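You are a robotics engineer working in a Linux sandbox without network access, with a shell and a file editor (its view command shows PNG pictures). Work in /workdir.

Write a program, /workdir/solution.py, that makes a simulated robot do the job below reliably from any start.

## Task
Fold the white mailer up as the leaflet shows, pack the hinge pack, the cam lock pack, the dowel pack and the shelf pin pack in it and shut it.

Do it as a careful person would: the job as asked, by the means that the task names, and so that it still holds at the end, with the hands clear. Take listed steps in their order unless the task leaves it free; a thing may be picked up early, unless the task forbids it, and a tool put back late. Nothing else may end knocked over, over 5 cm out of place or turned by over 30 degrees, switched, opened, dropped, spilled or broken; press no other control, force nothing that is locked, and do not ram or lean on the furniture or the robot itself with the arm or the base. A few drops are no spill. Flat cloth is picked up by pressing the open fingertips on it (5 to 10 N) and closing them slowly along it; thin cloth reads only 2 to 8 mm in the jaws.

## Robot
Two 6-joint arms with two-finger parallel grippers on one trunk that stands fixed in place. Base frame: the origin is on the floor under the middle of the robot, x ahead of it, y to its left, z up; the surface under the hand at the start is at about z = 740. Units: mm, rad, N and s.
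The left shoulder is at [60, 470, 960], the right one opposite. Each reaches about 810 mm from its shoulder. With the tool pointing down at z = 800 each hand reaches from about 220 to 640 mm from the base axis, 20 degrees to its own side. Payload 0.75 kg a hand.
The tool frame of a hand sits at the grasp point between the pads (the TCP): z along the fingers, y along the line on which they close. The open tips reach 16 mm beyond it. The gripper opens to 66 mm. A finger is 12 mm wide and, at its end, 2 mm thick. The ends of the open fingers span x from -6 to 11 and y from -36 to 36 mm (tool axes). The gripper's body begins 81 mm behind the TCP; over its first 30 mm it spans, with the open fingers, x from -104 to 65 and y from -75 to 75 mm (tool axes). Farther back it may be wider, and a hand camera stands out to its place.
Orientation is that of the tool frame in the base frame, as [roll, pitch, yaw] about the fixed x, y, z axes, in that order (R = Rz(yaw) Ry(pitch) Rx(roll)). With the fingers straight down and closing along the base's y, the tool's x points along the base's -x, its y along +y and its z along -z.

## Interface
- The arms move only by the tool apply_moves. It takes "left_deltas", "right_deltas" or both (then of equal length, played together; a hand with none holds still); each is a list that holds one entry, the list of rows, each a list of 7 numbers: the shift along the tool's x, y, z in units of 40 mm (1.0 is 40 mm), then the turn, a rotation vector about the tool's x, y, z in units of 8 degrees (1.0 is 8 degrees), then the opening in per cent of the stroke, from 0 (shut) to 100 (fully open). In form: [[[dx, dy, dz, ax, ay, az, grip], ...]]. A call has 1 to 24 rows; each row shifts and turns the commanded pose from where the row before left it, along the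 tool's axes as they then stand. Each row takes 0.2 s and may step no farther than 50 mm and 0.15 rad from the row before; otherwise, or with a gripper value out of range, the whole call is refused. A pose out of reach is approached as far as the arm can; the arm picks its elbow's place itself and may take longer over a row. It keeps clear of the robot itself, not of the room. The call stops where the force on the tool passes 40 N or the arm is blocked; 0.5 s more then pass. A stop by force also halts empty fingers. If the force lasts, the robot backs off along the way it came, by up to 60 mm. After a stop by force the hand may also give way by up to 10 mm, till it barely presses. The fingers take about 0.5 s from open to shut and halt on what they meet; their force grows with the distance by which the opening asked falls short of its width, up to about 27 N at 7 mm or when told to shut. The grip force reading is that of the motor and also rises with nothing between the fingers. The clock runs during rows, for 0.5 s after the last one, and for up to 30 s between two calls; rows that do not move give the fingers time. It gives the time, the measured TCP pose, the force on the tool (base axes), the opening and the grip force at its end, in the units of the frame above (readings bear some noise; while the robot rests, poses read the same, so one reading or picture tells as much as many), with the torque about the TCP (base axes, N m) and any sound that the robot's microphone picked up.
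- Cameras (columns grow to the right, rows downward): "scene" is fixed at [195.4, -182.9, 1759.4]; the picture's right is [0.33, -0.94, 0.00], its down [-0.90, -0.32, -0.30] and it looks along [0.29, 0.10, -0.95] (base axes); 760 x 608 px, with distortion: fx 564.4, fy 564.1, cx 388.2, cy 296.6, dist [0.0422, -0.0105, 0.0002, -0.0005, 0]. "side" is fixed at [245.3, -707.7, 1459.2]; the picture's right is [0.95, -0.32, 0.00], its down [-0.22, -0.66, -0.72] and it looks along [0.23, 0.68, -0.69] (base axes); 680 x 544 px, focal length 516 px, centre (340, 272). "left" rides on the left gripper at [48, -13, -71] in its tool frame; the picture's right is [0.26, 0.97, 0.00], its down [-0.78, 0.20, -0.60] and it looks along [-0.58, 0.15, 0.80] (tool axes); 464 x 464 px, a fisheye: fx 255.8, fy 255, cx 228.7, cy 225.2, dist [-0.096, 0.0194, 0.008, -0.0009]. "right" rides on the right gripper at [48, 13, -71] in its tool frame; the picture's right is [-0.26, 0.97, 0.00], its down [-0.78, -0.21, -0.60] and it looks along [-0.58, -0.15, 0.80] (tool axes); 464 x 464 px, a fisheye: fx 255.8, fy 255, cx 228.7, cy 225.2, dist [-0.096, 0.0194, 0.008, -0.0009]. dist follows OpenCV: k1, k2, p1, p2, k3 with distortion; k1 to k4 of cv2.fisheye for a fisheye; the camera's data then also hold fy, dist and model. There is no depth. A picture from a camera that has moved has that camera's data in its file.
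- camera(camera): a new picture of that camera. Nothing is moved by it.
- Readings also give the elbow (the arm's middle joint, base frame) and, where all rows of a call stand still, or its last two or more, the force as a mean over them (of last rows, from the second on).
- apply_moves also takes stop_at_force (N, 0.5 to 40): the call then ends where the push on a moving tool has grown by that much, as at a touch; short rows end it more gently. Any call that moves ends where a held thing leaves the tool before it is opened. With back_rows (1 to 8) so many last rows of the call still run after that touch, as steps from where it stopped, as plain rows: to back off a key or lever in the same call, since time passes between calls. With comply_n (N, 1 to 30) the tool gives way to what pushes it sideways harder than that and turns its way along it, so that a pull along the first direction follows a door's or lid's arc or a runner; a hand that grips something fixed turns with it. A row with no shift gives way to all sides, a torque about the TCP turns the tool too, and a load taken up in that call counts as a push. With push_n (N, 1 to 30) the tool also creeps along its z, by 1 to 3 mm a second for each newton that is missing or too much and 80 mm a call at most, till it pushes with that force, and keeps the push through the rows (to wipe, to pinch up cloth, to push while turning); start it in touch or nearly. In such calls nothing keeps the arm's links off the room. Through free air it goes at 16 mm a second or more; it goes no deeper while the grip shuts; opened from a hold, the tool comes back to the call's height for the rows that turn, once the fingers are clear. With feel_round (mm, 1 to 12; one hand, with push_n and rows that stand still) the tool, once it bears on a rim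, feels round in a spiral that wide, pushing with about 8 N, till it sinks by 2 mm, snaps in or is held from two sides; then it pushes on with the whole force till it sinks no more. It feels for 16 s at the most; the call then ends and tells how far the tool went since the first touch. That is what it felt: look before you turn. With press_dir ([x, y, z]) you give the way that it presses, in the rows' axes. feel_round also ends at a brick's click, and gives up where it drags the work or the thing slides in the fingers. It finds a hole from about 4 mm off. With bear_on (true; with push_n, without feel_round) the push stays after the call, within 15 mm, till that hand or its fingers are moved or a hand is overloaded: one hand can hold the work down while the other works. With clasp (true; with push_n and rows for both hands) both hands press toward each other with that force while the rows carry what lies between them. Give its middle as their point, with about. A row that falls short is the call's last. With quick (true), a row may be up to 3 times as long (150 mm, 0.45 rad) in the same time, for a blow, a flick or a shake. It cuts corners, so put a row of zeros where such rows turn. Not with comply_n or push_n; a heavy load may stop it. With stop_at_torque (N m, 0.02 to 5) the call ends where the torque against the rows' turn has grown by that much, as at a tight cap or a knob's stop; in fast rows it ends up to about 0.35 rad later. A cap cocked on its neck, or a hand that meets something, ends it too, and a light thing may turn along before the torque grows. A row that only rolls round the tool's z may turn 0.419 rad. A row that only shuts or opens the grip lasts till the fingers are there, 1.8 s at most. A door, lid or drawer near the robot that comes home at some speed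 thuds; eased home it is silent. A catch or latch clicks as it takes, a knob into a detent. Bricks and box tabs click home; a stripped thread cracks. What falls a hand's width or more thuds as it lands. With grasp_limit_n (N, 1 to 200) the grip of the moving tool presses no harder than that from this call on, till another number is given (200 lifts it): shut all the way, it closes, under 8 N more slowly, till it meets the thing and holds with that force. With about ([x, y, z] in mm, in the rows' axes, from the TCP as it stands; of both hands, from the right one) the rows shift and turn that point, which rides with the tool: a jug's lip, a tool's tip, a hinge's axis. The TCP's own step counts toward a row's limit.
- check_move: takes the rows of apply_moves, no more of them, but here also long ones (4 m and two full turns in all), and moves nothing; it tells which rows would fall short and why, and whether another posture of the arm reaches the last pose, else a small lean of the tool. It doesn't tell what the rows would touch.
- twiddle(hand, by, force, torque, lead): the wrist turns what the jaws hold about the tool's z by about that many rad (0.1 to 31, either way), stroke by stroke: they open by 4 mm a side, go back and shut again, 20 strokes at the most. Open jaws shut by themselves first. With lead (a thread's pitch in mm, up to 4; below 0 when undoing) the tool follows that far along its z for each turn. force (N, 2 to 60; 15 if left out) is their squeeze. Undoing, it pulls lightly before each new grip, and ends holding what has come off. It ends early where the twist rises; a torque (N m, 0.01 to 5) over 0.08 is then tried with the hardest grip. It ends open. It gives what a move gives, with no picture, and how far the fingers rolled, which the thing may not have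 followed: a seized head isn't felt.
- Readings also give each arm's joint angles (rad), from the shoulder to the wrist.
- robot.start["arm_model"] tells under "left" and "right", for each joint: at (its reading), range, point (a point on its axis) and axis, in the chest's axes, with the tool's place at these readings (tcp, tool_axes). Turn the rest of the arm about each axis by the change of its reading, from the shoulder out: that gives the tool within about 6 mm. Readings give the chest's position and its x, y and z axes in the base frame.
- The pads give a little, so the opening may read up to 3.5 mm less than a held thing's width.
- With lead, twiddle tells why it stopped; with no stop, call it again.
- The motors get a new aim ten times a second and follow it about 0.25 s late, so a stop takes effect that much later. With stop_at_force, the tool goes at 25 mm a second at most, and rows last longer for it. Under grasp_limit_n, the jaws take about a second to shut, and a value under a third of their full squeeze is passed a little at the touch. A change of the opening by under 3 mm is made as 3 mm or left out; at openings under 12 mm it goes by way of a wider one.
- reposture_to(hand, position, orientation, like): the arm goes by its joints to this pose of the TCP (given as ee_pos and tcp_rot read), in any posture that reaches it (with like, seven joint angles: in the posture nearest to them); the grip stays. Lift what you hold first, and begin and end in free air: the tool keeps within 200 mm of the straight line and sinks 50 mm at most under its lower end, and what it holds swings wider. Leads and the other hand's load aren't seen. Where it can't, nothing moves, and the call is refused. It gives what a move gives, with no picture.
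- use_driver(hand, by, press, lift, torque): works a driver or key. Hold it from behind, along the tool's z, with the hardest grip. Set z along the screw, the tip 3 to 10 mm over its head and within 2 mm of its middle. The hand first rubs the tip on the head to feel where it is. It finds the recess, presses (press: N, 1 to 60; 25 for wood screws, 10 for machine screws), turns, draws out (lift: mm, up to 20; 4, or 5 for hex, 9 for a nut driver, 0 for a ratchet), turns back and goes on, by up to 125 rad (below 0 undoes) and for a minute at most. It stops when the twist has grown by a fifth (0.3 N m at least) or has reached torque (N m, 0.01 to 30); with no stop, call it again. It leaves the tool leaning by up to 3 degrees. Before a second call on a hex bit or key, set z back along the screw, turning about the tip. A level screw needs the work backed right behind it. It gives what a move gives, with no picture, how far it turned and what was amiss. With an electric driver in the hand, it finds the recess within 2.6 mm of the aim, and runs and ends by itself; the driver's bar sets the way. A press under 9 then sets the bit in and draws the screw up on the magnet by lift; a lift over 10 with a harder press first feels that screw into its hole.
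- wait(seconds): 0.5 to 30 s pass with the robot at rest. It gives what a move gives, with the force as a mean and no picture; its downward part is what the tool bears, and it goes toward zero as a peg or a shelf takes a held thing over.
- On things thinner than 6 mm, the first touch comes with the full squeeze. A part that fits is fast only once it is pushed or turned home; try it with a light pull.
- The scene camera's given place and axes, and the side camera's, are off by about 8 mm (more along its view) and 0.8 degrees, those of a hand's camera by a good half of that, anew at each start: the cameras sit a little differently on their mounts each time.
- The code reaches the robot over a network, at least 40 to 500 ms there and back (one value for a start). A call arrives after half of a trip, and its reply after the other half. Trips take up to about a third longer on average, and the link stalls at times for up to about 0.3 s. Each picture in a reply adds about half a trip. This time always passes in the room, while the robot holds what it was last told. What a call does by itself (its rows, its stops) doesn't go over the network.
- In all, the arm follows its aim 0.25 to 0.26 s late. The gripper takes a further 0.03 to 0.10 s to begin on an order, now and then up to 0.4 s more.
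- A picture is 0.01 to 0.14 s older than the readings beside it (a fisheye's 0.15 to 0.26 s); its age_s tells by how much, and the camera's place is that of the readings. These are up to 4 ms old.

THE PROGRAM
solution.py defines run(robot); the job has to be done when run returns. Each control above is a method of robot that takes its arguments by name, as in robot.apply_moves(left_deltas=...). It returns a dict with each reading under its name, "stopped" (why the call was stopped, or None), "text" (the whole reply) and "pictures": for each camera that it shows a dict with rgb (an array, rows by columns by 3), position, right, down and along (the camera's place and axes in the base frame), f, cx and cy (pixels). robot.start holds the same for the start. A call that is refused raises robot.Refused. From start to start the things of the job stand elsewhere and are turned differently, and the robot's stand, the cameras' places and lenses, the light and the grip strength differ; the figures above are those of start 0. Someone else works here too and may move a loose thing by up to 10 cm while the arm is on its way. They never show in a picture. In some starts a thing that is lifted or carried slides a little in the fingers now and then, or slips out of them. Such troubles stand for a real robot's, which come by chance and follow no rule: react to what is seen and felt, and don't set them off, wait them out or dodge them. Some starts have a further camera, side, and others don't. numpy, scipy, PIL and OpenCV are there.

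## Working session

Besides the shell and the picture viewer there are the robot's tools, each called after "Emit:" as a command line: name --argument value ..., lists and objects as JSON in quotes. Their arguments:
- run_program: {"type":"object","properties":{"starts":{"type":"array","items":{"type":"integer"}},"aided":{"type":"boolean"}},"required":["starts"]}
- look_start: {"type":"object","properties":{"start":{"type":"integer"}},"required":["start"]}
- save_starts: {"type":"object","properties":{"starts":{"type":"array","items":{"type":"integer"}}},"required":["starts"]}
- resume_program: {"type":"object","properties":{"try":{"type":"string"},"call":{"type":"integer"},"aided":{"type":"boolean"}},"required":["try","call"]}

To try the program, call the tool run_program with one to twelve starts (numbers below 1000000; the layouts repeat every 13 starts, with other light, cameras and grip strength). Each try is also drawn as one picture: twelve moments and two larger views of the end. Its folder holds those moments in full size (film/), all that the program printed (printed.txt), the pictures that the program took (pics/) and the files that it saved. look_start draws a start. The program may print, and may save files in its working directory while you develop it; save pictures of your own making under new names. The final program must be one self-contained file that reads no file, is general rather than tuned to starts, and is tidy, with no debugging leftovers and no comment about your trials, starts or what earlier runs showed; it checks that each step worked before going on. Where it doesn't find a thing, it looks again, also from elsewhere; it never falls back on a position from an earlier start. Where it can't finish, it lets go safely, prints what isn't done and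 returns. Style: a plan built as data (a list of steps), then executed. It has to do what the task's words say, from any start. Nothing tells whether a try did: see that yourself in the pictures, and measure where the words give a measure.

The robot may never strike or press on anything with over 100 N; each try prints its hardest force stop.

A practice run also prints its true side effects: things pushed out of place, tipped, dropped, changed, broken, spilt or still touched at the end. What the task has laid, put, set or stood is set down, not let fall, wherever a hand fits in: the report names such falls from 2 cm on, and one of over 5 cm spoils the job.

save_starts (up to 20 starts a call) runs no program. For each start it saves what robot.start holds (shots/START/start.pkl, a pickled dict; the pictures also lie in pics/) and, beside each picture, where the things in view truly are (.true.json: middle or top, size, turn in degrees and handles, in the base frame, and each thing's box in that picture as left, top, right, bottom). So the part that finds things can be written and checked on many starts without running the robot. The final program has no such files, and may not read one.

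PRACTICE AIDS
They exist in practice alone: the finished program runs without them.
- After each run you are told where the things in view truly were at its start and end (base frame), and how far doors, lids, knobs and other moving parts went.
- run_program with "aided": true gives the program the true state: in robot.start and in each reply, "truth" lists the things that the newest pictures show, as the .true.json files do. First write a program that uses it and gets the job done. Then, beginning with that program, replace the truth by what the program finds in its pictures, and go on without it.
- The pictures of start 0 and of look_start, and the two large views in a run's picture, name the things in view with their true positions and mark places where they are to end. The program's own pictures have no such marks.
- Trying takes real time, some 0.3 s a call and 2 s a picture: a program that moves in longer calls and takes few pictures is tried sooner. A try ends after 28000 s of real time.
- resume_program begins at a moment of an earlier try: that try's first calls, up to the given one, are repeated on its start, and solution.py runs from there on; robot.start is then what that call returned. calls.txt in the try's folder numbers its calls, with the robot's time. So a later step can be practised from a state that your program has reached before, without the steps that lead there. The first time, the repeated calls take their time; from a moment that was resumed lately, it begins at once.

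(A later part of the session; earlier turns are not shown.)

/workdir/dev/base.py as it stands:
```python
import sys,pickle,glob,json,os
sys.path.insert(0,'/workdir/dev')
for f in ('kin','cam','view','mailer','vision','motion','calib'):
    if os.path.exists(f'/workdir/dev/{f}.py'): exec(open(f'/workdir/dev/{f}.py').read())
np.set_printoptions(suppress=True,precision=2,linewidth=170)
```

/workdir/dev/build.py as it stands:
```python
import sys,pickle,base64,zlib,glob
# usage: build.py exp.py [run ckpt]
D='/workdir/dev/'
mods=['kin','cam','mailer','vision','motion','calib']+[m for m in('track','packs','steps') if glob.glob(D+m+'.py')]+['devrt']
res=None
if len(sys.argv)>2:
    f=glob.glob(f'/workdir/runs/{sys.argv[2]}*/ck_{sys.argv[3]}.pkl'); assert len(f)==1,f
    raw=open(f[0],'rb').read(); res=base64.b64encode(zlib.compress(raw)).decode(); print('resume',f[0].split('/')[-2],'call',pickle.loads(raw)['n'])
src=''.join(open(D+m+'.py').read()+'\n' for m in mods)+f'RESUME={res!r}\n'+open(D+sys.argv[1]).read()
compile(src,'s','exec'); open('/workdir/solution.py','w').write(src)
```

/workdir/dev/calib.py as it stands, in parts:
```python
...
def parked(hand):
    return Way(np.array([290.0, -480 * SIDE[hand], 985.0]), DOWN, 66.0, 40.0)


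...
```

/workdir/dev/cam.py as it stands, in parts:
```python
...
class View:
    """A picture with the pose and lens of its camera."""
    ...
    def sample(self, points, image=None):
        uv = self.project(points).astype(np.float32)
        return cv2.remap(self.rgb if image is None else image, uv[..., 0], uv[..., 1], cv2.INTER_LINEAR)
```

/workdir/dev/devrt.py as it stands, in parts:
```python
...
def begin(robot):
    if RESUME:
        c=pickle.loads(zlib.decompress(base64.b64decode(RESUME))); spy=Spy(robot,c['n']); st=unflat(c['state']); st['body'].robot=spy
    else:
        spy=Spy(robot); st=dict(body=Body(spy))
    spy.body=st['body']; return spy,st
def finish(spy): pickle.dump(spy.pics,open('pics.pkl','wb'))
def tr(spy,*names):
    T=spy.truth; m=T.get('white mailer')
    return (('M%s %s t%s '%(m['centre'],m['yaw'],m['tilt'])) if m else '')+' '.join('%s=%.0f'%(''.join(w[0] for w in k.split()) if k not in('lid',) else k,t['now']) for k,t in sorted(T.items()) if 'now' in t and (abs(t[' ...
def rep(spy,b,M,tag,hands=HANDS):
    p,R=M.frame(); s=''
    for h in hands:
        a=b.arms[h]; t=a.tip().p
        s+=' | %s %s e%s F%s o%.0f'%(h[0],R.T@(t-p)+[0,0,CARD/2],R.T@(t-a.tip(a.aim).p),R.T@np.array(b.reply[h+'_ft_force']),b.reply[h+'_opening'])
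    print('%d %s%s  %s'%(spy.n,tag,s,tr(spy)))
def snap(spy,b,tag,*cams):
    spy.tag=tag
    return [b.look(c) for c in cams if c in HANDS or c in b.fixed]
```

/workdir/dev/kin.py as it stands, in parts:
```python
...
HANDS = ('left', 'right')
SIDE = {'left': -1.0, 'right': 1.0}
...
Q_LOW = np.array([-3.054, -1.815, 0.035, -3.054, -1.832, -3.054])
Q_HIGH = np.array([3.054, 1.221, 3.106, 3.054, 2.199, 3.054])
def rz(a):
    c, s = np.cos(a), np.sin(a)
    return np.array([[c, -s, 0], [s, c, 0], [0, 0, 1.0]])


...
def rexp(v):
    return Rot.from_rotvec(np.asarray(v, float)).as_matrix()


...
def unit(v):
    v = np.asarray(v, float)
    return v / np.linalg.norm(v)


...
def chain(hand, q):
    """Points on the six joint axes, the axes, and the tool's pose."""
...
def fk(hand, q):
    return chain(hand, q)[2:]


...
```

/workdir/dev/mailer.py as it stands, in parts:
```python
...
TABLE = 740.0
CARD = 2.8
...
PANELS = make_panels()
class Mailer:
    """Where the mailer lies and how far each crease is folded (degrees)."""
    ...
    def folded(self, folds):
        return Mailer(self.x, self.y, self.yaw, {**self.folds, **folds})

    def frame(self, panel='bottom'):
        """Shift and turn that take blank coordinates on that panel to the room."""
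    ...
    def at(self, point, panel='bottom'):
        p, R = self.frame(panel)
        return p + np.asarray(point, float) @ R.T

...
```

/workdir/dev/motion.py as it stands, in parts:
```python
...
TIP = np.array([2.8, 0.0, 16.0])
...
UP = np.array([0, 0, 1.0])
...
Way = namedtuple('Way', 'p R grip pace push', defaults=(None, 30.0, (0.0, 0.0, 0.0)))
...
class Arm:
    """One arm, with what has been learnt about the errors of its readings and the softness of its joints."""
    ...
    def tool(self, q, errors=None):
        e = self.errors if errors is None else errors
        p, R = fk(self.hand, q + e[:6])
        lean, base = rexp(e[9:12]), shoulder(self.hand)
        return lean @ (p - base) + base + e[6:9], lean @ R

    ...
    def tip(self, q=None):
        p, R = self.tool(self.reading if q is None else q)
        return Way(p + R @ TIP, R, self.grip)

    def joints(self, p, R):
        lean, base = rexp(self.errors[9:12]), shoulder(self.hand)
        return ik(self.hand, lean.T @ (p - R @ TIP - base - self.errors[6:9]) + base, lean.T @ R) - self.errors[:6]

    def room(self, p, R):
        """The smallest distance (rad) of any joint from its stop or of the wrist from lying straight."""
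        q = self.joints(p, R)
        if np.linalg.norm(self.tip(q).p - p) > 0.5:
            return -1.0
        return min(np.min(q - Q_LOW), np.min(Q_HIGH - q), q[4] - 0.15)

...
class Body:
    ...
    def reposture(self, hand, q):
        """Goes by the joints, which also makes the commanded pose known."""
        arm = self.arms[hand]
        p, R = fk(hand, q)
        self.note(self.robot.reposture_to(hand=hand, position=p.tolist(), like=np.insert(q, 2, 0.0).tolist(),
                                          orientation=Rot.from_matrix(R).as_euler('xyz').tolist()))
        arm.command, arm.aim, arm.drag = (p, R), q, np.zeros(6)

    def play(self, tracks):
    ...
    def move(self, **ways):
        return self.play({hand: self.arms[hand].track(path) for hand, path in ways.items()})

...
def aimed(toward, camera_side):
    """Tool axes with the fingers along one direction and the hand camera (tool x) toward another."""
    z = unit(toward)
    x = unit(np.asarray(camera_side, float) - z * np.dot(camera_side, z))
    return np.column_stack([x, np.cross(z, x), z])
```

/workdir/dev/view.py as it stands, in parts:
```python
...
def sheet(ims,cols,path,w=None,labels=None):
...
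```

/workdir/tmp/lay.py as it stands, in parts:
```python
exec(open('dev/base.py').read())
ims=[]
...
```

View /workdir/tmp/s.png

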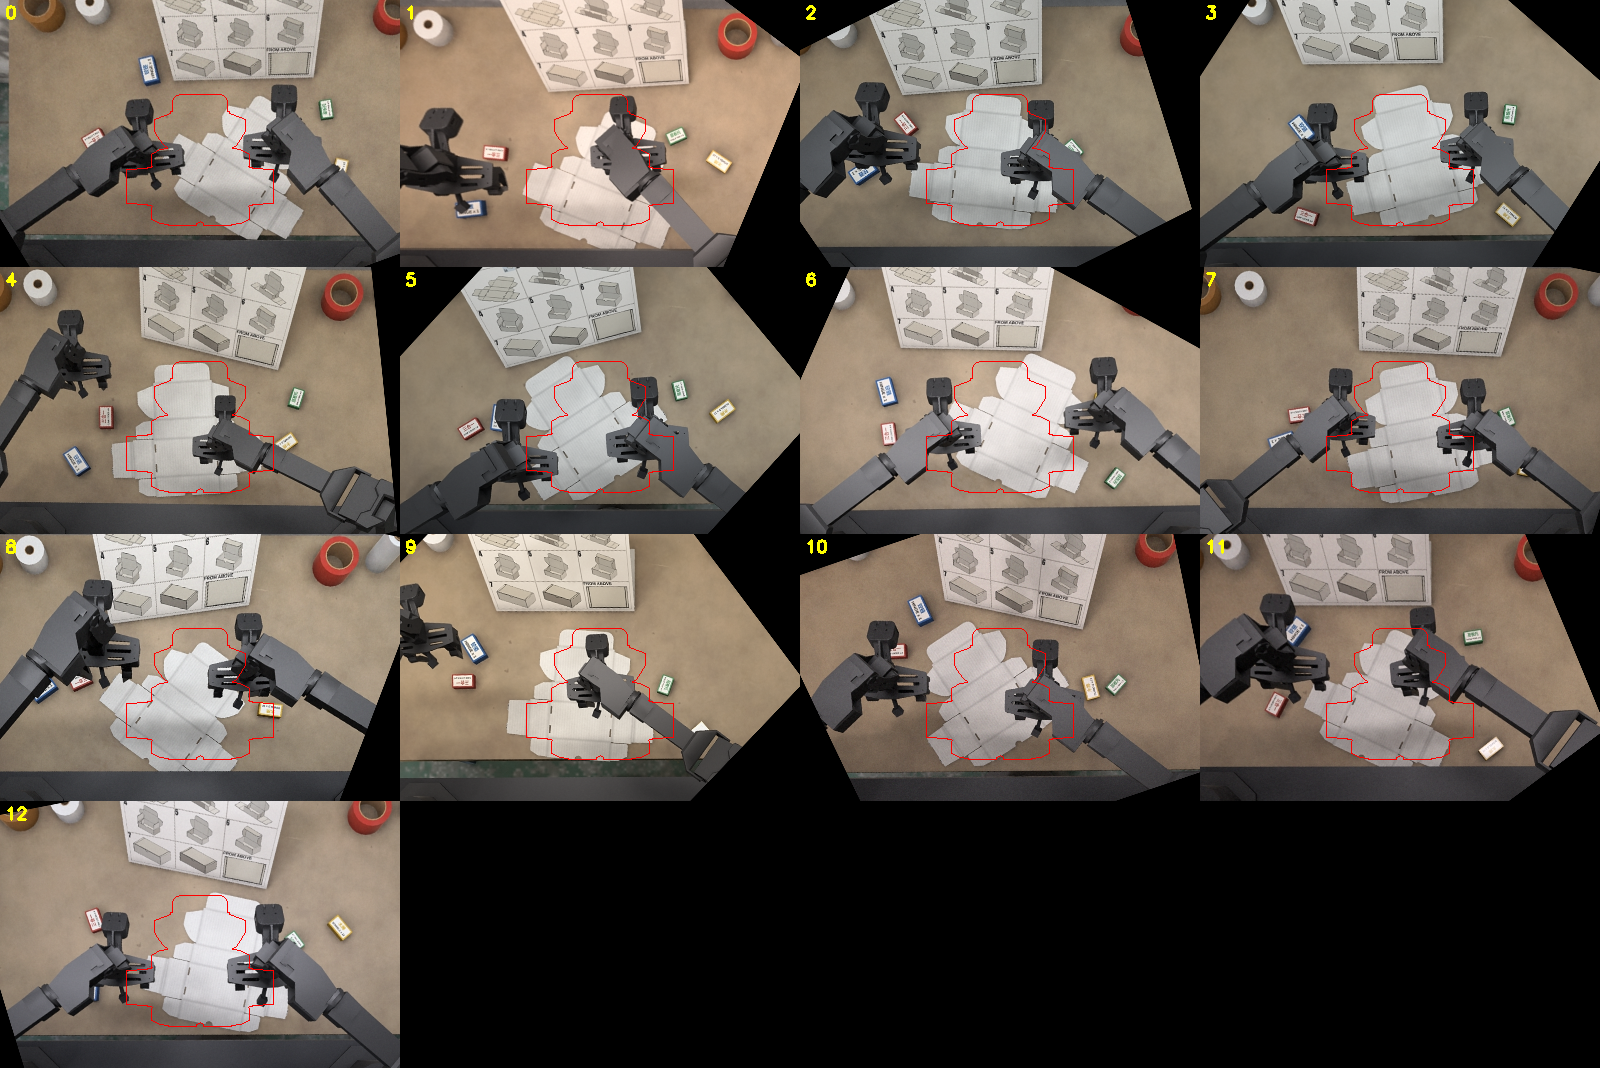

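```bash
cd /workdir/dev; cat > exp8.py <<'E'
def run(robot):
    spy,st=begin(robot); b=st['body']
    try:
        for cam,g in (((0,0,1),66),((0,1,0),66),((0,0,1),0)):
            for h in HANDS:
                a=b.arms[h]; R=aimed((0.6,SIDE[h]*0.5,0),np.array(cam)*[1,SIDE[h],1]); R=aimed(R[:,2],-R[:,0])
                b.reposture(h,a.joints(np.array([560,-SIDE[h]*140,1080.]),R))
            b.play({h:[(b.arms[h].aim,g,np.zeros(3))]*3 for h in HANDS})
            snap(spy,b,'g%d'%g,'scene','side')
    finally: finish(spy)
E
python3 build.py exp8.py 009 cal
```

```text
resume 009_start4 call 34
```

Emit:
resume_program --try "009_start4" --call 34

```text
start 4: the program ran to its end; ended at 96 s after 15 calls; force stops 0; side effects: none; picture: runs/013_start4/film.png
truly, at the start (base frame, mm): white mailer middle [330.0, 42.0, 741.0], turned -86.0 degrees; hinge pack middle [310.0, 368.0, 751.0], turned -146.0 degrees; white mailer inside top [334.0, 42.0, 743.0], turned -86.0 degrees; cam lock pack middle [442.0, 282.0, 749.0], turned 2.0 degrees; dowel pack middle [369.0, -250.0, 749.0], turned 126.0 degrees; shelf pin pack middle [506.0, -282.0, 748.0], turned -17.0 degrees; white mailer right front ear middle [254.0, -83.0, 741.0], turned to -0.0 degrees (shut 90.0, open 0.0); white mailer right outer wall middle [339.0, -86.0, 741.0], turned to -0.0 degrees (shut 90.0, open 0.0); white mailer right wall top middle [341.0, -118.0, 741.0], turned to 0.0 degrees (shut 90.0, open 0.0); white mailer right inner wall middle [343.0, -151.0, 741.0], turned to 0.0 degrees (shut 90.0, open 0.0); white mailer front wall middle [245.0, 36.0, 741.0], turned to 0.0 degrees (shut 90.0, open 0.0); white mailer right back ear middle [423.0, -72.0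, 741.0], turned to 0.0 degrees (shut 90.0, open 0.0); white mailer back wall middle [416.0, 48.0, 741.0], turned to -0.0 degrees (shut 90.0, open 0.0); white mailer left back ear middle [406.0, 168.0, 741.0], turned to 0.0 degrees (shut 90.0, open 0.0); white mailer left lid wing middle [494.0, 162.0, 741.0], turned to 0.0 degrees (shut 90.0, open 0.0); white mailer left inner wall middle [317.0, 235.0, 741.0], turned to 0.0 degrees (shut 90.0, open 0.0)
truly, at the end (base frame, mm): white mailer middle [330.0, 42.0, 741.0], turned -86.0 degrees; hinge pack middle [310.0, 368.0, 751.0], turned -146.0 degrees; white mailer inside top [334.0, 42.0, 743.0], turned -86.0 degrees; cam lock pack middle [442.0, 282.0, 749.0], turned 2.0 degrees; dowel pack middle [369.0, -250.0, 749.0], turned 126.0 degrees; shelf pin pack middle [506.0, -282.0, 748.0], turned -17.0 degrees; leaflet middle [733.0, -45.0, 873.0], turned -103.0 degrees; white mailer left lid wing middle [494.0, 162.0, 741.0], turned to 0.0 degrees (shut 90.0, open 0.0); white mailer tuck flap middle [581.0, 59.0, 741.0], turned to -0.0 degrees (shut 90.0, open 0.0); white mailer right lid wing middle [509.0, -55.0, 741.0], turned to 0.0 degrees (shut 90.0, open 0.0); white mailer lid middle [500.0, 54.0, 741.0], turned to -0.0 degrees (shut 90.0, open 0.0); white mailer left back ear middle [406.0, 168.0, 741.0], turned to 0.0 degrees (shut 90.0, open 0.0); white mailer right back ear middle [423.0, -72.0, 741.0], turned to 0.0 degrees (shut 90.0, open 0.0); white mailer back wall middle [416.0, 48.0, 741.0], turned to -0.0 degrees (shut 90.0, open 0.0); white mailer right inner wall middle [343.0, -151.0, 741.0], turned to 0.0 degrees (shut 90.0, open 0.0); white mailer right wall top middle [341.0, -118.0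, 741.0], turned to 0.0 degrees (shut 90.0, open 0.0)
truly, parts that move: white mailer right front ear turns from 90 (shut) to 0 (open) degrees: -0 at the start, -0 to -0 on the way, -0 at the end; white mailer right outer wall turns from 90 (shut) to 0 (open) degrees: -0 at the start, -0 to -0 on the way, -0 at the end; white mailer right wall top turns from 90 (shut) to 0 (open) degrees: 0 at the start, 0 to 0 on the way, 0 at the end; white mailer right inner wall turns from 90 (shut) to 0 (open) degrees: 0 at the start, 0 to 0 on the way, 0 at the end; white mailer front wall turns from 90 (shut) to 0 (open) degrees: 0 at the start, 0 to 0 on the way, 0 at the end; white mailer right back ear turns from 90 (shut) to 0 (open) degrees: 0 at the start, 0 to 0 on the way, 0 at the end; white mailer back wall turns from 90 (shut) to 0 (open) degrees: -0 at the start, -0 to -0 on the way, -0 at the end; white mailer left back ear turns from 90 (shut) to 0 (open) degrees: 0 at the start, 0 to 0 on the way, 0 at the end
```

```bash
cd /workdir; cat > tmp/hand.py <<'E'
exec(open('dev/base.py').read())
P=pickle.load(open('runs/013_start4/pics.pkl','rb')); ims=[]
for p in P:
    if p['cam']!='scene': continue
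    v=View(p['pic'],p['pose'])
    for h in ('right',):
        t,R=p['tips'][h][:2]; tcp=t-R@TIP
        k=0 if abs(R[2,0])<0.5 else 1
        u,w=np.meshgrid(np.arange(-130,130,0.5),np.arange(30,-270,-0.5))
        g=tcp+u[...,None]*R[:,k]+w[...,None]*R[:,2]
        im=v.sample(g).astype(np.float32); im=(255*(im/255)**0.6).astype(np.uint8).copy()
        for a in range(-120,121,20):
            cv2.line(im,((a+130)*2,0),((a+130)*2,599),(255,0,0) if a==0 else (0,160,255),1); cv2.putText(im,str(a),((a+130)*2-12,595),0,0.35,(255,0,0),1)
        for a in range(0,-261,-20):
            cv2.line(im,(0,(30-a)*2),(519,(30-a)*2),(0,160,255),1); cv2.putText(im,str(a),(0,(30-a)*2),0,0.35,(255,0,0),1)
        ims.append(im); print('xy'[k],(v.p-tcp)@R)
sheet(ims,3,'tmp/s.png')
E
python3 tmp/hand.py
```

```text
y [-964.04  415.07 -356.59]
x [-408.09 -968.34 -350.46]
y [-965.63  412.43 -353.37]
```

View /workdir/tmp/s.png

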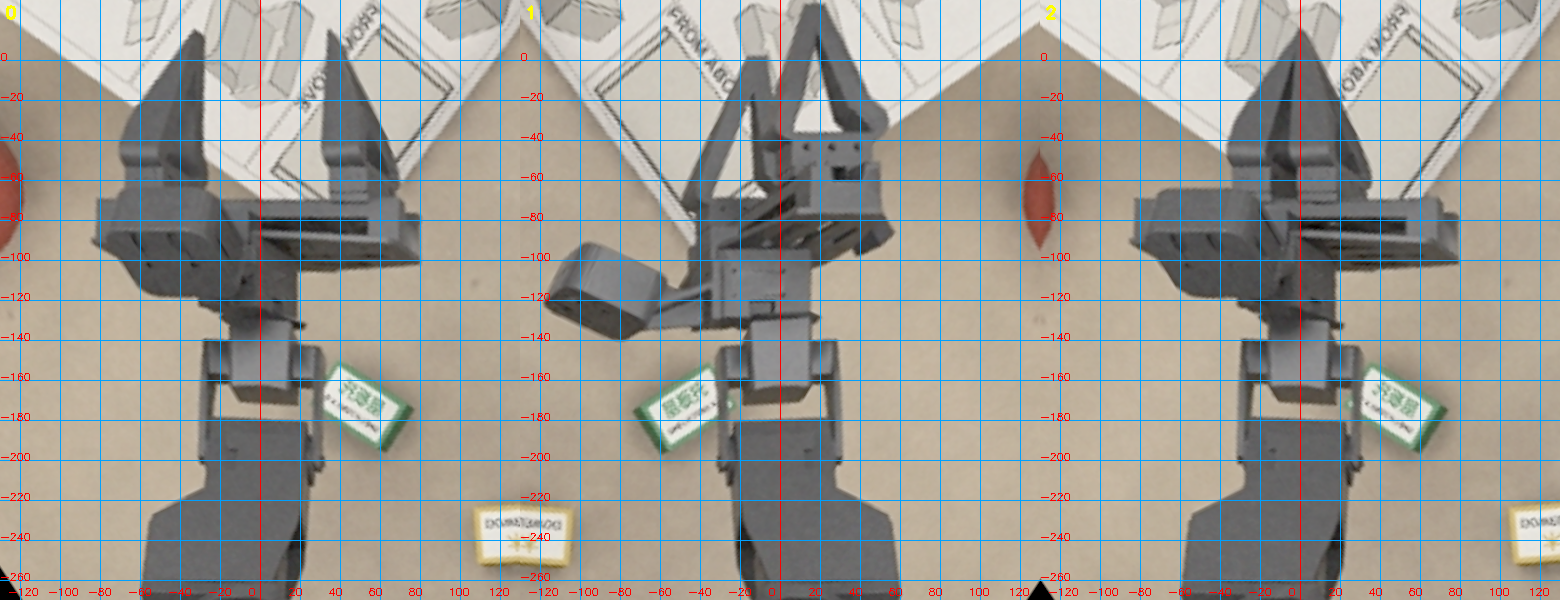

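```bash
cd /workdir/dev; cat > steps.py <<'E'
# ---------------------------------------------------------------- folding
OTHER = {'left': 'right', 'right': 'left'}
CHISEL = np.array([(x, y, 0) for x in (-5.0, 5.0) for y in (0.0, 2.0)])
OUT, BACK = np.array([1.0, 0, 0]), np.array([0, 1.0, 0])


def leaning(degrees, toward):
    """The direction from the finger ends to the wrist, so far from upright."""
    a = np.radians(degrees)
    return np.cos(a) * UP + np.sin(a) * unit(toward)


class Side:
    """The mailer as one hand sees it: x outward on that hand's side, y toward the lid, z above the table."""

    def __init__(self, mailer, hand):
        self.hand, self.origin = hand, np.array([mailer.x, mailer.y, TABLE])
        self.axes = rz(mailer.yaw) @ np.diag([SIDE[hand], 1.0, 1.0])

    def way(self, point, wrist, camera, grip=0.0, finger=None, pace=30.0, push=(0, 0, 0), low=False):
        """Brings the finger ends, or the pad of the finger on one side, to a point (low: their lowest corner)."""
        R = aimed(-self.axes @ np.asarray(wrist, float), self.axes @ np.asarray(camera, float))
        p = self.origin + self.axes @ np.asarray(point, float)
        signs = (1, -1) if finger is None else (np.sign(R[:, 1] @ self.axes @ np.asarray(finger, float)),)
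        if finger is not None:
            p = p - R[:, 1] * signs[0] * grip / 2
        if low:
            p = p - UP * min(np.min(CHISEL * [1, s, 1] @ R[2]) for s in signs)
        return Way(p, R, grip, pace, self.axes @ np.asarray(push, float))


def backed(way, distance, pace=30.0):
    """The same pose, drawn back along the fingers."""
    return Way(way.p - distance * way.R[:, 2], way.R, way.grip, pace)


def lifted(way, height, pace=30.0):
    return Way(way.p + height * UP, way.R, way.grip, pace)


class Job:
    def __init__(self, body, mailer):
        self.body, self.mailer = body, mailer

    def side(self, hand):
        return Side(self.mailer, hand)

    def go(self, tag='', **ways):
        done = self.body.move(**ways)
        trace(self, tag, list(ways))
        return done

    def ready(self, hand):
        return self.side(hand).way((250, -30, 150), leaning(15, OUT), (0.3, -1, 0), pace=40)

    def here(self, hand):
        arm = self.body.arms[hand]
        return arm.tip(arm.aim)

    def hold(self, hand, point, lean, camera=-BACK, force=15.0, toward=OUT):
        """Pins the card to the table with the shut fingers."""
        on = self.side(hand).way((*point, CARD), leaning(lean, toward), camera, pace=5, low=True)
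        self.go('hold', **{hand: [backed(on, 120, 40), backed(on, 10), on, on._replace(push=-UP * force / 2), on._replace(push=-UP * force)]})

    def let_go(self, hand):
        on = self.here(hand)
        self.go('let go', **{hand: [on, backed(on, 10, 10), backed(on, 120), self.ready(hand)]})


def slide_blank(job, goal):
    """Drags the flat blank along the table under the fingers of both hands."""
    start, ways = job.mailer, {}
    count = int(max(np.hypot(goal.x - start.x, goal.y - start.y), 150 * abs(goal.yaw - start.yaw)) / 8) + 1
    poses = [Mailer(*((1 - u) * np.array([start.x, start.y, start.yaw]) + u * np.array([goal.x, goal.y, goal.yaw])))
             for u in np.linspace(0, 1, count + 1)]
    for hand in HANDS:
        R = aimed((0.1, 0.3 * SIDE[hand], -1), (-1, 0, 0))
        path = [Way(pose.at((110 * SIDE[hand], 15, CARD / 2 + 1)), R, 0.0, 20.0, -5 * UP) for pose in poses]
        ways[hand] = [lifted(path[0], 100, 40), lifted(path[0], 10), lifted(path[0], 0, 5), *path, path[-1], path[-1]]
    job.go('over', **{hand: path[:2] for hand, path in ways.items()})
    job.go('slide', **{hand: path[2:] for hand, path in ways.items()})
    job.go('off', **{hand: [lifted(path[-1], 0), lifted(path[-1], 10, 10), lifted(path[-1], 100), parked(hand)] for hand, path in ways.items()})
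    job.mailer = goal


def catch_edge(job, hand, edge, length, outward, wrist, camera, angle=36.0):
    """Lifts a flat panel by the friction of a pad on its cut edge, so far that it keeps a gap beneath it."""
    side, outward = job.side(hand), np.asarray(outward, float)
    edge = np.array([*edge, 0.0])

    def pad(point, **more):
        return side.way(point, wrist, camera, 66.0, outward, low=True, **more)

    beside = pad(edge + 5 * outward, pace=4, push=-UP)
    job.go('beside', **{hand: [lifted(beside, 90, 40), lifted(beside, 10)]})
    job.body.settle(hand, within=1.5, tries=2)
    job.go('touch', **{hand: [beside, pad(edge, pace=2, push=-outward - UP), pad(edge, push=-4 * outward - 3 * UP)]})
    arc = [edge + length * ((np.cos(a) - 1) * outward + np.sin(a) * UP) for a in np.radians(np.linspace(0, angle, 10)[1:])]
    job.go('catch', **{hand: [pad(point, push=-4 * outward) for point in arc]})
    job.go('ease', **{hand: [pad(point, push=-2 * outward) for point in arc[6:2:-2]] + [pad(edge + 12 * outward + 12 * UP, pace=10)]})


def swing(crease, length, outward, wrist, angles, depth=(9.0, 18.0)):
    """Where the end of a pad goes to push a panel round its crease: on its edge at first, then on its face."""
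    points = []
    for a in np.radians(angles):
        along, behind = np.cos(a) * outward + np.sin(a) * UP, np.sin(a) * outward - np.cos(a) * UP
        below = np.interp(a, (0.7, 1.4), depth)
        end = length * along - below * (wrist if wrist @ behind < 0 else along)
        points.append(np.array([*crease, CARD / 2]) + end + behind * CARD / 2)
    return points


def raise_front(job, hand='left'):
    job.hold(OTHER[hand], (55, 15), 35)
    side, wrist = job.side(hand), unit((0.15, -0.14, 1))
    catch_edge(job, hand, (78, -115), 58.4, -BACK, wrist, OUT)
    points = swing((78, -56.6), 58.4, -BACK, unit((0, -0.14, 1)), np.arange(12, 151, 7.0))
    ways = [side.way(point, wrist, OUT, 66.0, -BACK, pace=10) for point in [points[0] - 6 * BACK] + points]
    job.go('front over', **{hand: ways})
    job.go('front back', **{hand: ways[-1:6:-2] + [lifted(ways[7], 60), job.ready(hand)]})
    job.let_go(OTHER[hand])
    job.mailer = job.mailer.folded({'front': 75})


def raise_back(job, hand='left'):
    job.hold(OTHER[hand], (40, 25), 35, force=20)
    side = job.side(hand)
    catch_edge(job, hand, (137, 180), 49.5, OUT, leaning(8, OUT), -BACK)
    job.go('clear', **{hand: [lifted(job.here(hand), 30), side.way((170, 170, 50), leaning(58, OUT), -BACK, 66.0, -UP)]})
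    job.let_go(OTHER[hand])
    job.hold(OTHER[hand], (82, -28), 45)

    def fork(x, d, angle, lean, roll, grip=66.0, pace=8, behind=CARD / 2):
        a, wrist = np.radians(angle), leaning(lean, OUT)
        point = (x, 56.6 + d * np.cos(a) + behind * np.sin(a), CARD / 2 + d * np.sin(a) - behind * np.cos(a))
        across = rexp(np.radians(roll) * wrist) @ leaning(lean - 90, OUT)
        return side.way(point, wrist, np.cross(wrist, across), grip, -across, pace)

    job.go('under', **{hand: [fork(148, 115, 0, 58, 0, behind=-8, pace=20), fork(140, 115, 0, 58, 0, behind=-3), fork(125, 113, 0, 58, 0, behind=-4),
                              fork(100, 110, 0, 58, 0, behind=-5)]})
    ways = [fork(*row) for row in ((98, 108, 10, 58, 0), (92, 100, 20, 58, 8), (80, 92, 32, 58, 18), (75, 82, 45, 58, 30), (72, 74, 60, 58, 45, 60),
                                   (72, 68, 75, 55, 60, 55), (72, 66, 90, 55, 75, 50), (72, 66, 110, 55, 88, 50), (72, 66, 125, 55, 98, 48), (72, 66, 140, 55, 105, 46))]
    for part in (ways[:2], ways[2:5], ways[5:7], ways[7:]):
        job.go('back up', **{hand: part})
    job.go('back ease', **{hand: [way._replace(pace=14) for way in ways[-2:3:-1]] + [backed(ways[4], 90, 20)]})
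    job.go('away', **{hand: [job.ready(hand)]})
    job.let_go(OTHER[hand])
    job.mailer = job.mailer.folded({'back': 70})


def turn_ear(job, hand, wall):
    side, end = job.side(hand), 1.0 if wall == 'back' else -1.0
    name = 'right %s ear' % wall
    ways = []
    for angle in (-35, -10, 15, 35, 55, 75, 95, 115, 135, 152):
        lean = job.mailer.folds[wall]
        point = Mailer(0, 0, 0, {wall: lean, name: angle}).at((95 + 38, end * (56.6 + 27), -CARD / 2 - 4), name) - TABLE * UP
        ways.append(side.way(point, leaning(np.interp(angle, (30, 120), (38, 25)), (1, -0.15, 0)), -BACK, pace=9))
    job.go('ear in', **{hand: [backed(ways[0], 90, 40), ways[0]._replace(pace=20), *ways[1:]]})
    job.go('ear back', **{hand: [way._replace(pace=16) for way in ways[-2:3:-1]] + [backed(ways[4], 70)]})
    job.mailer = job.mailer.folded({'%s %s ear' % (hand, wall): 75})


def turn_ears(job, hand):
    job.hold(OTHER[hand], (28, -5), 20)
    for wall in ('front', 'back'):
        turn_ear(job, hand, wall)
    job.go('away', **{hand: [job.ready(hand)]})
    job.let_go(OTHER[hand])


def flap_point(outer, apex, along, behind=CARD / 2):
    """A point on the outer face of the inner wall, this far from its crease."""
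    shape = Mailer(0, 0, 0, {'right outer': outer, 'right top': apex / 2, 'right inner': apex / 2})
    return shape.at((164.4 + along, 0, -behind), 'right inner') - TABLE * UP


def curl_side(job, hand):
    side, wrist = job.side(hand), leaning(8, OUT)
    catch_edge(job, hand, (221, 0), 60, OUT, wrist, -BACK, 48.0)
    points = swing((161, 0), 60, OUT, wrist, np.arange(16, 90, 8.0))
    points += [flap_point(*row) for row in ((0, 100, 38), (10, 110, 36), (25, 112, 35), (40, 112, 35), (55, 112, 35), (70, 110, 35), (84, 108, 35))]
    leans = np.interp(np.arange(len(points)), (0, 9, len(points)), (8, 20, 30))
    ways = [side.way(point, leaning(lean, OUT), -BACK, 66.0, OUT, pace=8) for point, lean in zip([points[0] + 6 * OUT] + points, [8, *leans])]
    for part in (ways[:11], ways[11:14], ways[14:]):
        job.go('curl', **{hand: part})
    job.go('curl back', **{hand: [side.way(flap_point(*row), leaning(30, OUT), -BACK, 66.0, OUT, pace=14) for row in ((60, 85, 35), (36, 55, 35))]
                           + [side.way((190, 0, 130), leaning(30, OUT), -BACK, 66.0, OUT)]})


def roll_side(job, hand):
    side = job.side(hand)

    def fork(x, z, lean, grip, pace=8):
        return side.way((x, 0, z), leaning(lean, OUT), -BACK, grip, OUT, pace)

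    job.go('fork', **{hand: [fork(230, 120, 45, 40, 30), fork(205, 28, 45, 40, 30)]})
    for part in ([fork(150, 28, 45, 40)], [fork(120, 34, 45, 40), fork(101, 36, 45, 40)], [fork(100, 34, 25, 40), fork(100, 32, 10, 36)],
                 [fork(100, 24, 3, 28, 4), fork(100, 16, 0, 22, 4)], [fork(100, 13, 0, 16, 2), fork(100, 13, 0, 12, 2)]):
        job.go('roll', **{hand: part})
        look(job, hand)
    squeeze = fork(100, 13, 0, 10.5)
    job.go('squeeze', **{hand: [squeeze._replace(grip=0.0)] * 4})
    job.go('open', **{hand: [squeeze._replace(grip=26.0)] * 3})
    job.go('up', **{hand: [lifted(squeeze._replace(grip=26.0), 80, 15), job.ready(hand)]})
E
cat >> devrt.py <<'E'
SPY=[None]
def trace(job,tag,hands): rep(SPY[0],job.body,job.mailer,tag,hands)
def look(job,*cams): return snap(SPY[0],job.body,'',*cams)
def true_pose(job):
    m=SPY[0].truth.get('white mailer')
    if m:
        M=job.mailer; T=Mailer(m['centre'][0],m['centre'][1],np.radians(m['yaw']),M.folds)
        if np.hypot(T.x-M.x,T.y-M.y)>1.2 or abs(T.yaw-M.yaw)>0.012: job.mailer=T
def overview(job,tag):
    job.body.move(**{h:[parked(h)] for h in HANDS}); snap(SPY[0],job.body,tag,'side','scene'); true_pose(job); print(tag,tr(SPY[0]))
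    job.body.move(**{h:[job.ready(h)] for h in HANDS})
E
sed -i 's/    spy.body=st\[.body.\]; return spy,st/    spy.body=st["body"]; SPY[0]=spy; return spy,st/' devrt.py
cat > dry.py <<'E'
exec(open('/workdir/dev/base.py').read())
for f in ('track','packs','steps'):
    if os.path.exists(f'/workdir/dev/{f}.py'): exec(open(f'/workdir/dev/{f}.py').read())
def _box(x,y,z,n=4): return np.stack(np.meshgrid(np.linspace(*x,n),np.linspace(*y,n+1),np.linspace(*z,3)),-1).reshape(-1,3)
BODY=np.vstack([_box((-30,30),(-77,77),(-105,-81),5),_box((-104,-55),(-23,23),(-130,-82)),_box((30,65),(-28,28),(-100,-60)),_box((-30,30),(-30,30),(-200,-105))])
def fingers(g):
    out=[]
    for z in np.linspace(16,-81,14):
        x0=np.interp(-z,(-16,53,81),(-2.3,-26,-28)); x1=np.interp(-z,(-16,39,52,81),(8,20,27,28)); y0=np.interp(-z,(-16,0,55),(0,0,7)); y1=np.interp(-z,(-16,39,81),(2,25,35))
        out+=[(x,s*(g/2+y),z) for x in (x0,(x0+x1)/2,x1) for y in (y0,y1) for s in (1,-1)]
    return np.array(out)
def hand_points(arm,q,g):
    p,R=arm.tool(q); P,_,_,_=chain(arm.hand,q)
    return p+fingers(g)@R.T,p+BODY@R.T,np.linspace(P[3],P[2],8)
def panel_gap(M,pts):
    best=(1e9,None)
    for n,(par,_,_,c) in PANELS.items():
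        if M.frame(n)[1][2,2]>0.999 and abs(M.frame(n)[0][2]-741.4)<0.5: continue
        p,R=M.frame(n); l=(pts-p)@R; poly=np.array(c,np.float32); near=np.abs(l[:,2])<40
        for u in l[near]:
            d=np.hypot(max(0,-cv2.pointPolygonTest(poly,(float(u[0]),float(u[1])),True)),u[2])
            if d<best[0]: best=(d,n)
    return best
class DryBody(Body):
    def __init__(s):
        S=pickle.load(open('/workdir/shots/4/start.pkl','rb')); s.arms={h:Arm(h,S) for h in HANDS}; s.log=[]; s.reply=S; s.fixed={}; s.heard=''
        for h,a in s.arms.items(): a.aim=a.reading=a.joints(*parked(h)[:2]); a.command=fk(h,a.aim)
    def play(s,tracks):
        n=max(map(len,tracks.values()))
        for i in range(n):
            step=0
            for h,t in tracks.items():
                a=s.arms[h]; q,g,pu=t[min(i,len(t)-1)]; step=max(step,np.abs(q-a.aim).max()); a.aim=a.reading=q; a.grip=g; a.push=pu
            s.log.append(({h:(a.aim,a.grip) for h,a in s.arms.items()},step))
        return True
    def settle(s,*a,**k): pass
ROWS=[0]
_track=Arm.track
def track(self,ways):
    for w in ways:
        if self.room(w.p,w.R)<0: print('   UNREACHABLE',self.hand,w.p.round(),self.joints(w.p,w.R))
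    return _track(self,ways)
Arm.track=track
def trace(job,tag,hands):
    b=job.body; room=tab=plat=hh=1e9; mg=(1e9,''); fg=(1e9,''); st=0; jr=0
    for state,step in b.log:
        pts={h:hand_points(b.arms[h],*state[h]) for h in HANDS}; st=max(st,step)
        for h in hands:
            q=state[h][0]; m=np.minimum(q-Q_LOW,Q_HIGH-q); m[4]=min(m[4],q[4])
            if m.min()<room: room,jr=m.min(),m.argmin()
            F,B,A=pts[h]; tab=min(tab,B[:,2].min()-740,A[:,2].min()-785); al=np.vstack([F,B])
            plat=min(plat,np.max([al[:,0]-180,al[:,2]-840],0).min(),np.max([A[:,0]-180,A[:,2]-840],0).min()-45)
            mg=min(mg,panel_gap(job.mailer,B)); fg=min(fg,panel_gap(job.mailer,F))
        L,R=(np.vstack(pts[h][:2]) for h in HANDS); hh=min(hh,np.linalg.norm(L[:,None]-R[None],axis=2).min())
    ROWS[0]+=len(b.log)
    print('%-12s %s rows %3d room %.2f(j%d) step %.2f table %3.0f plat %3.0f hands %3.0f body %s fingers %s'%(tag,'+'.join(h[0] for h in hands),len(b.log),room,jr,st,tab,plat,hh,
          '%.0f %s'%mg if mg[0]<30 else '-','%.0f %s'%fg if fg[0]<12 else '-')); b.log=[]
def look(*a): pass
E
cat > ../tmp/d1.py <<'E'
exec(open('/workdir/dev/dry.py').read())
job=Job(DryBody(),Mailer(339,-84,np.radians(-121)))
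slide_blank(job,Mailer(345,0,-np.pi/2)); job.go('rdy',**{h:[job.ready(h)] for h in HANDS})
raise_front(job); raise_back(job); turn_ears(job,'left'); turn_ears(job,'right')
job.hold('right',(30,0),20); curl_side(job,'left'); roll_side(job,'left'); print(ROWS)
E
python3 ../tmp/d1.py
```

```text
Traceback (most recent call last):
  File "/workdir/dev/../tmp/d1.py", line 3, in <module>
    slide_blank(job,Mailer(345,0,-np.pi/2)); job.go('rdy',**{h:[job.ready(h)] for h in HANDS})
    ~~~~~~~~~~~^^^^^^^^^^^^^^^^^^^^^^^^^^^^
  File "<string>", line 80, in slide_blank
  File "<string>", line 50, in go
  File "<string>", line 53, in trace
TypeError: '<' not supported between instances of 'NoneType' and 'str'
```

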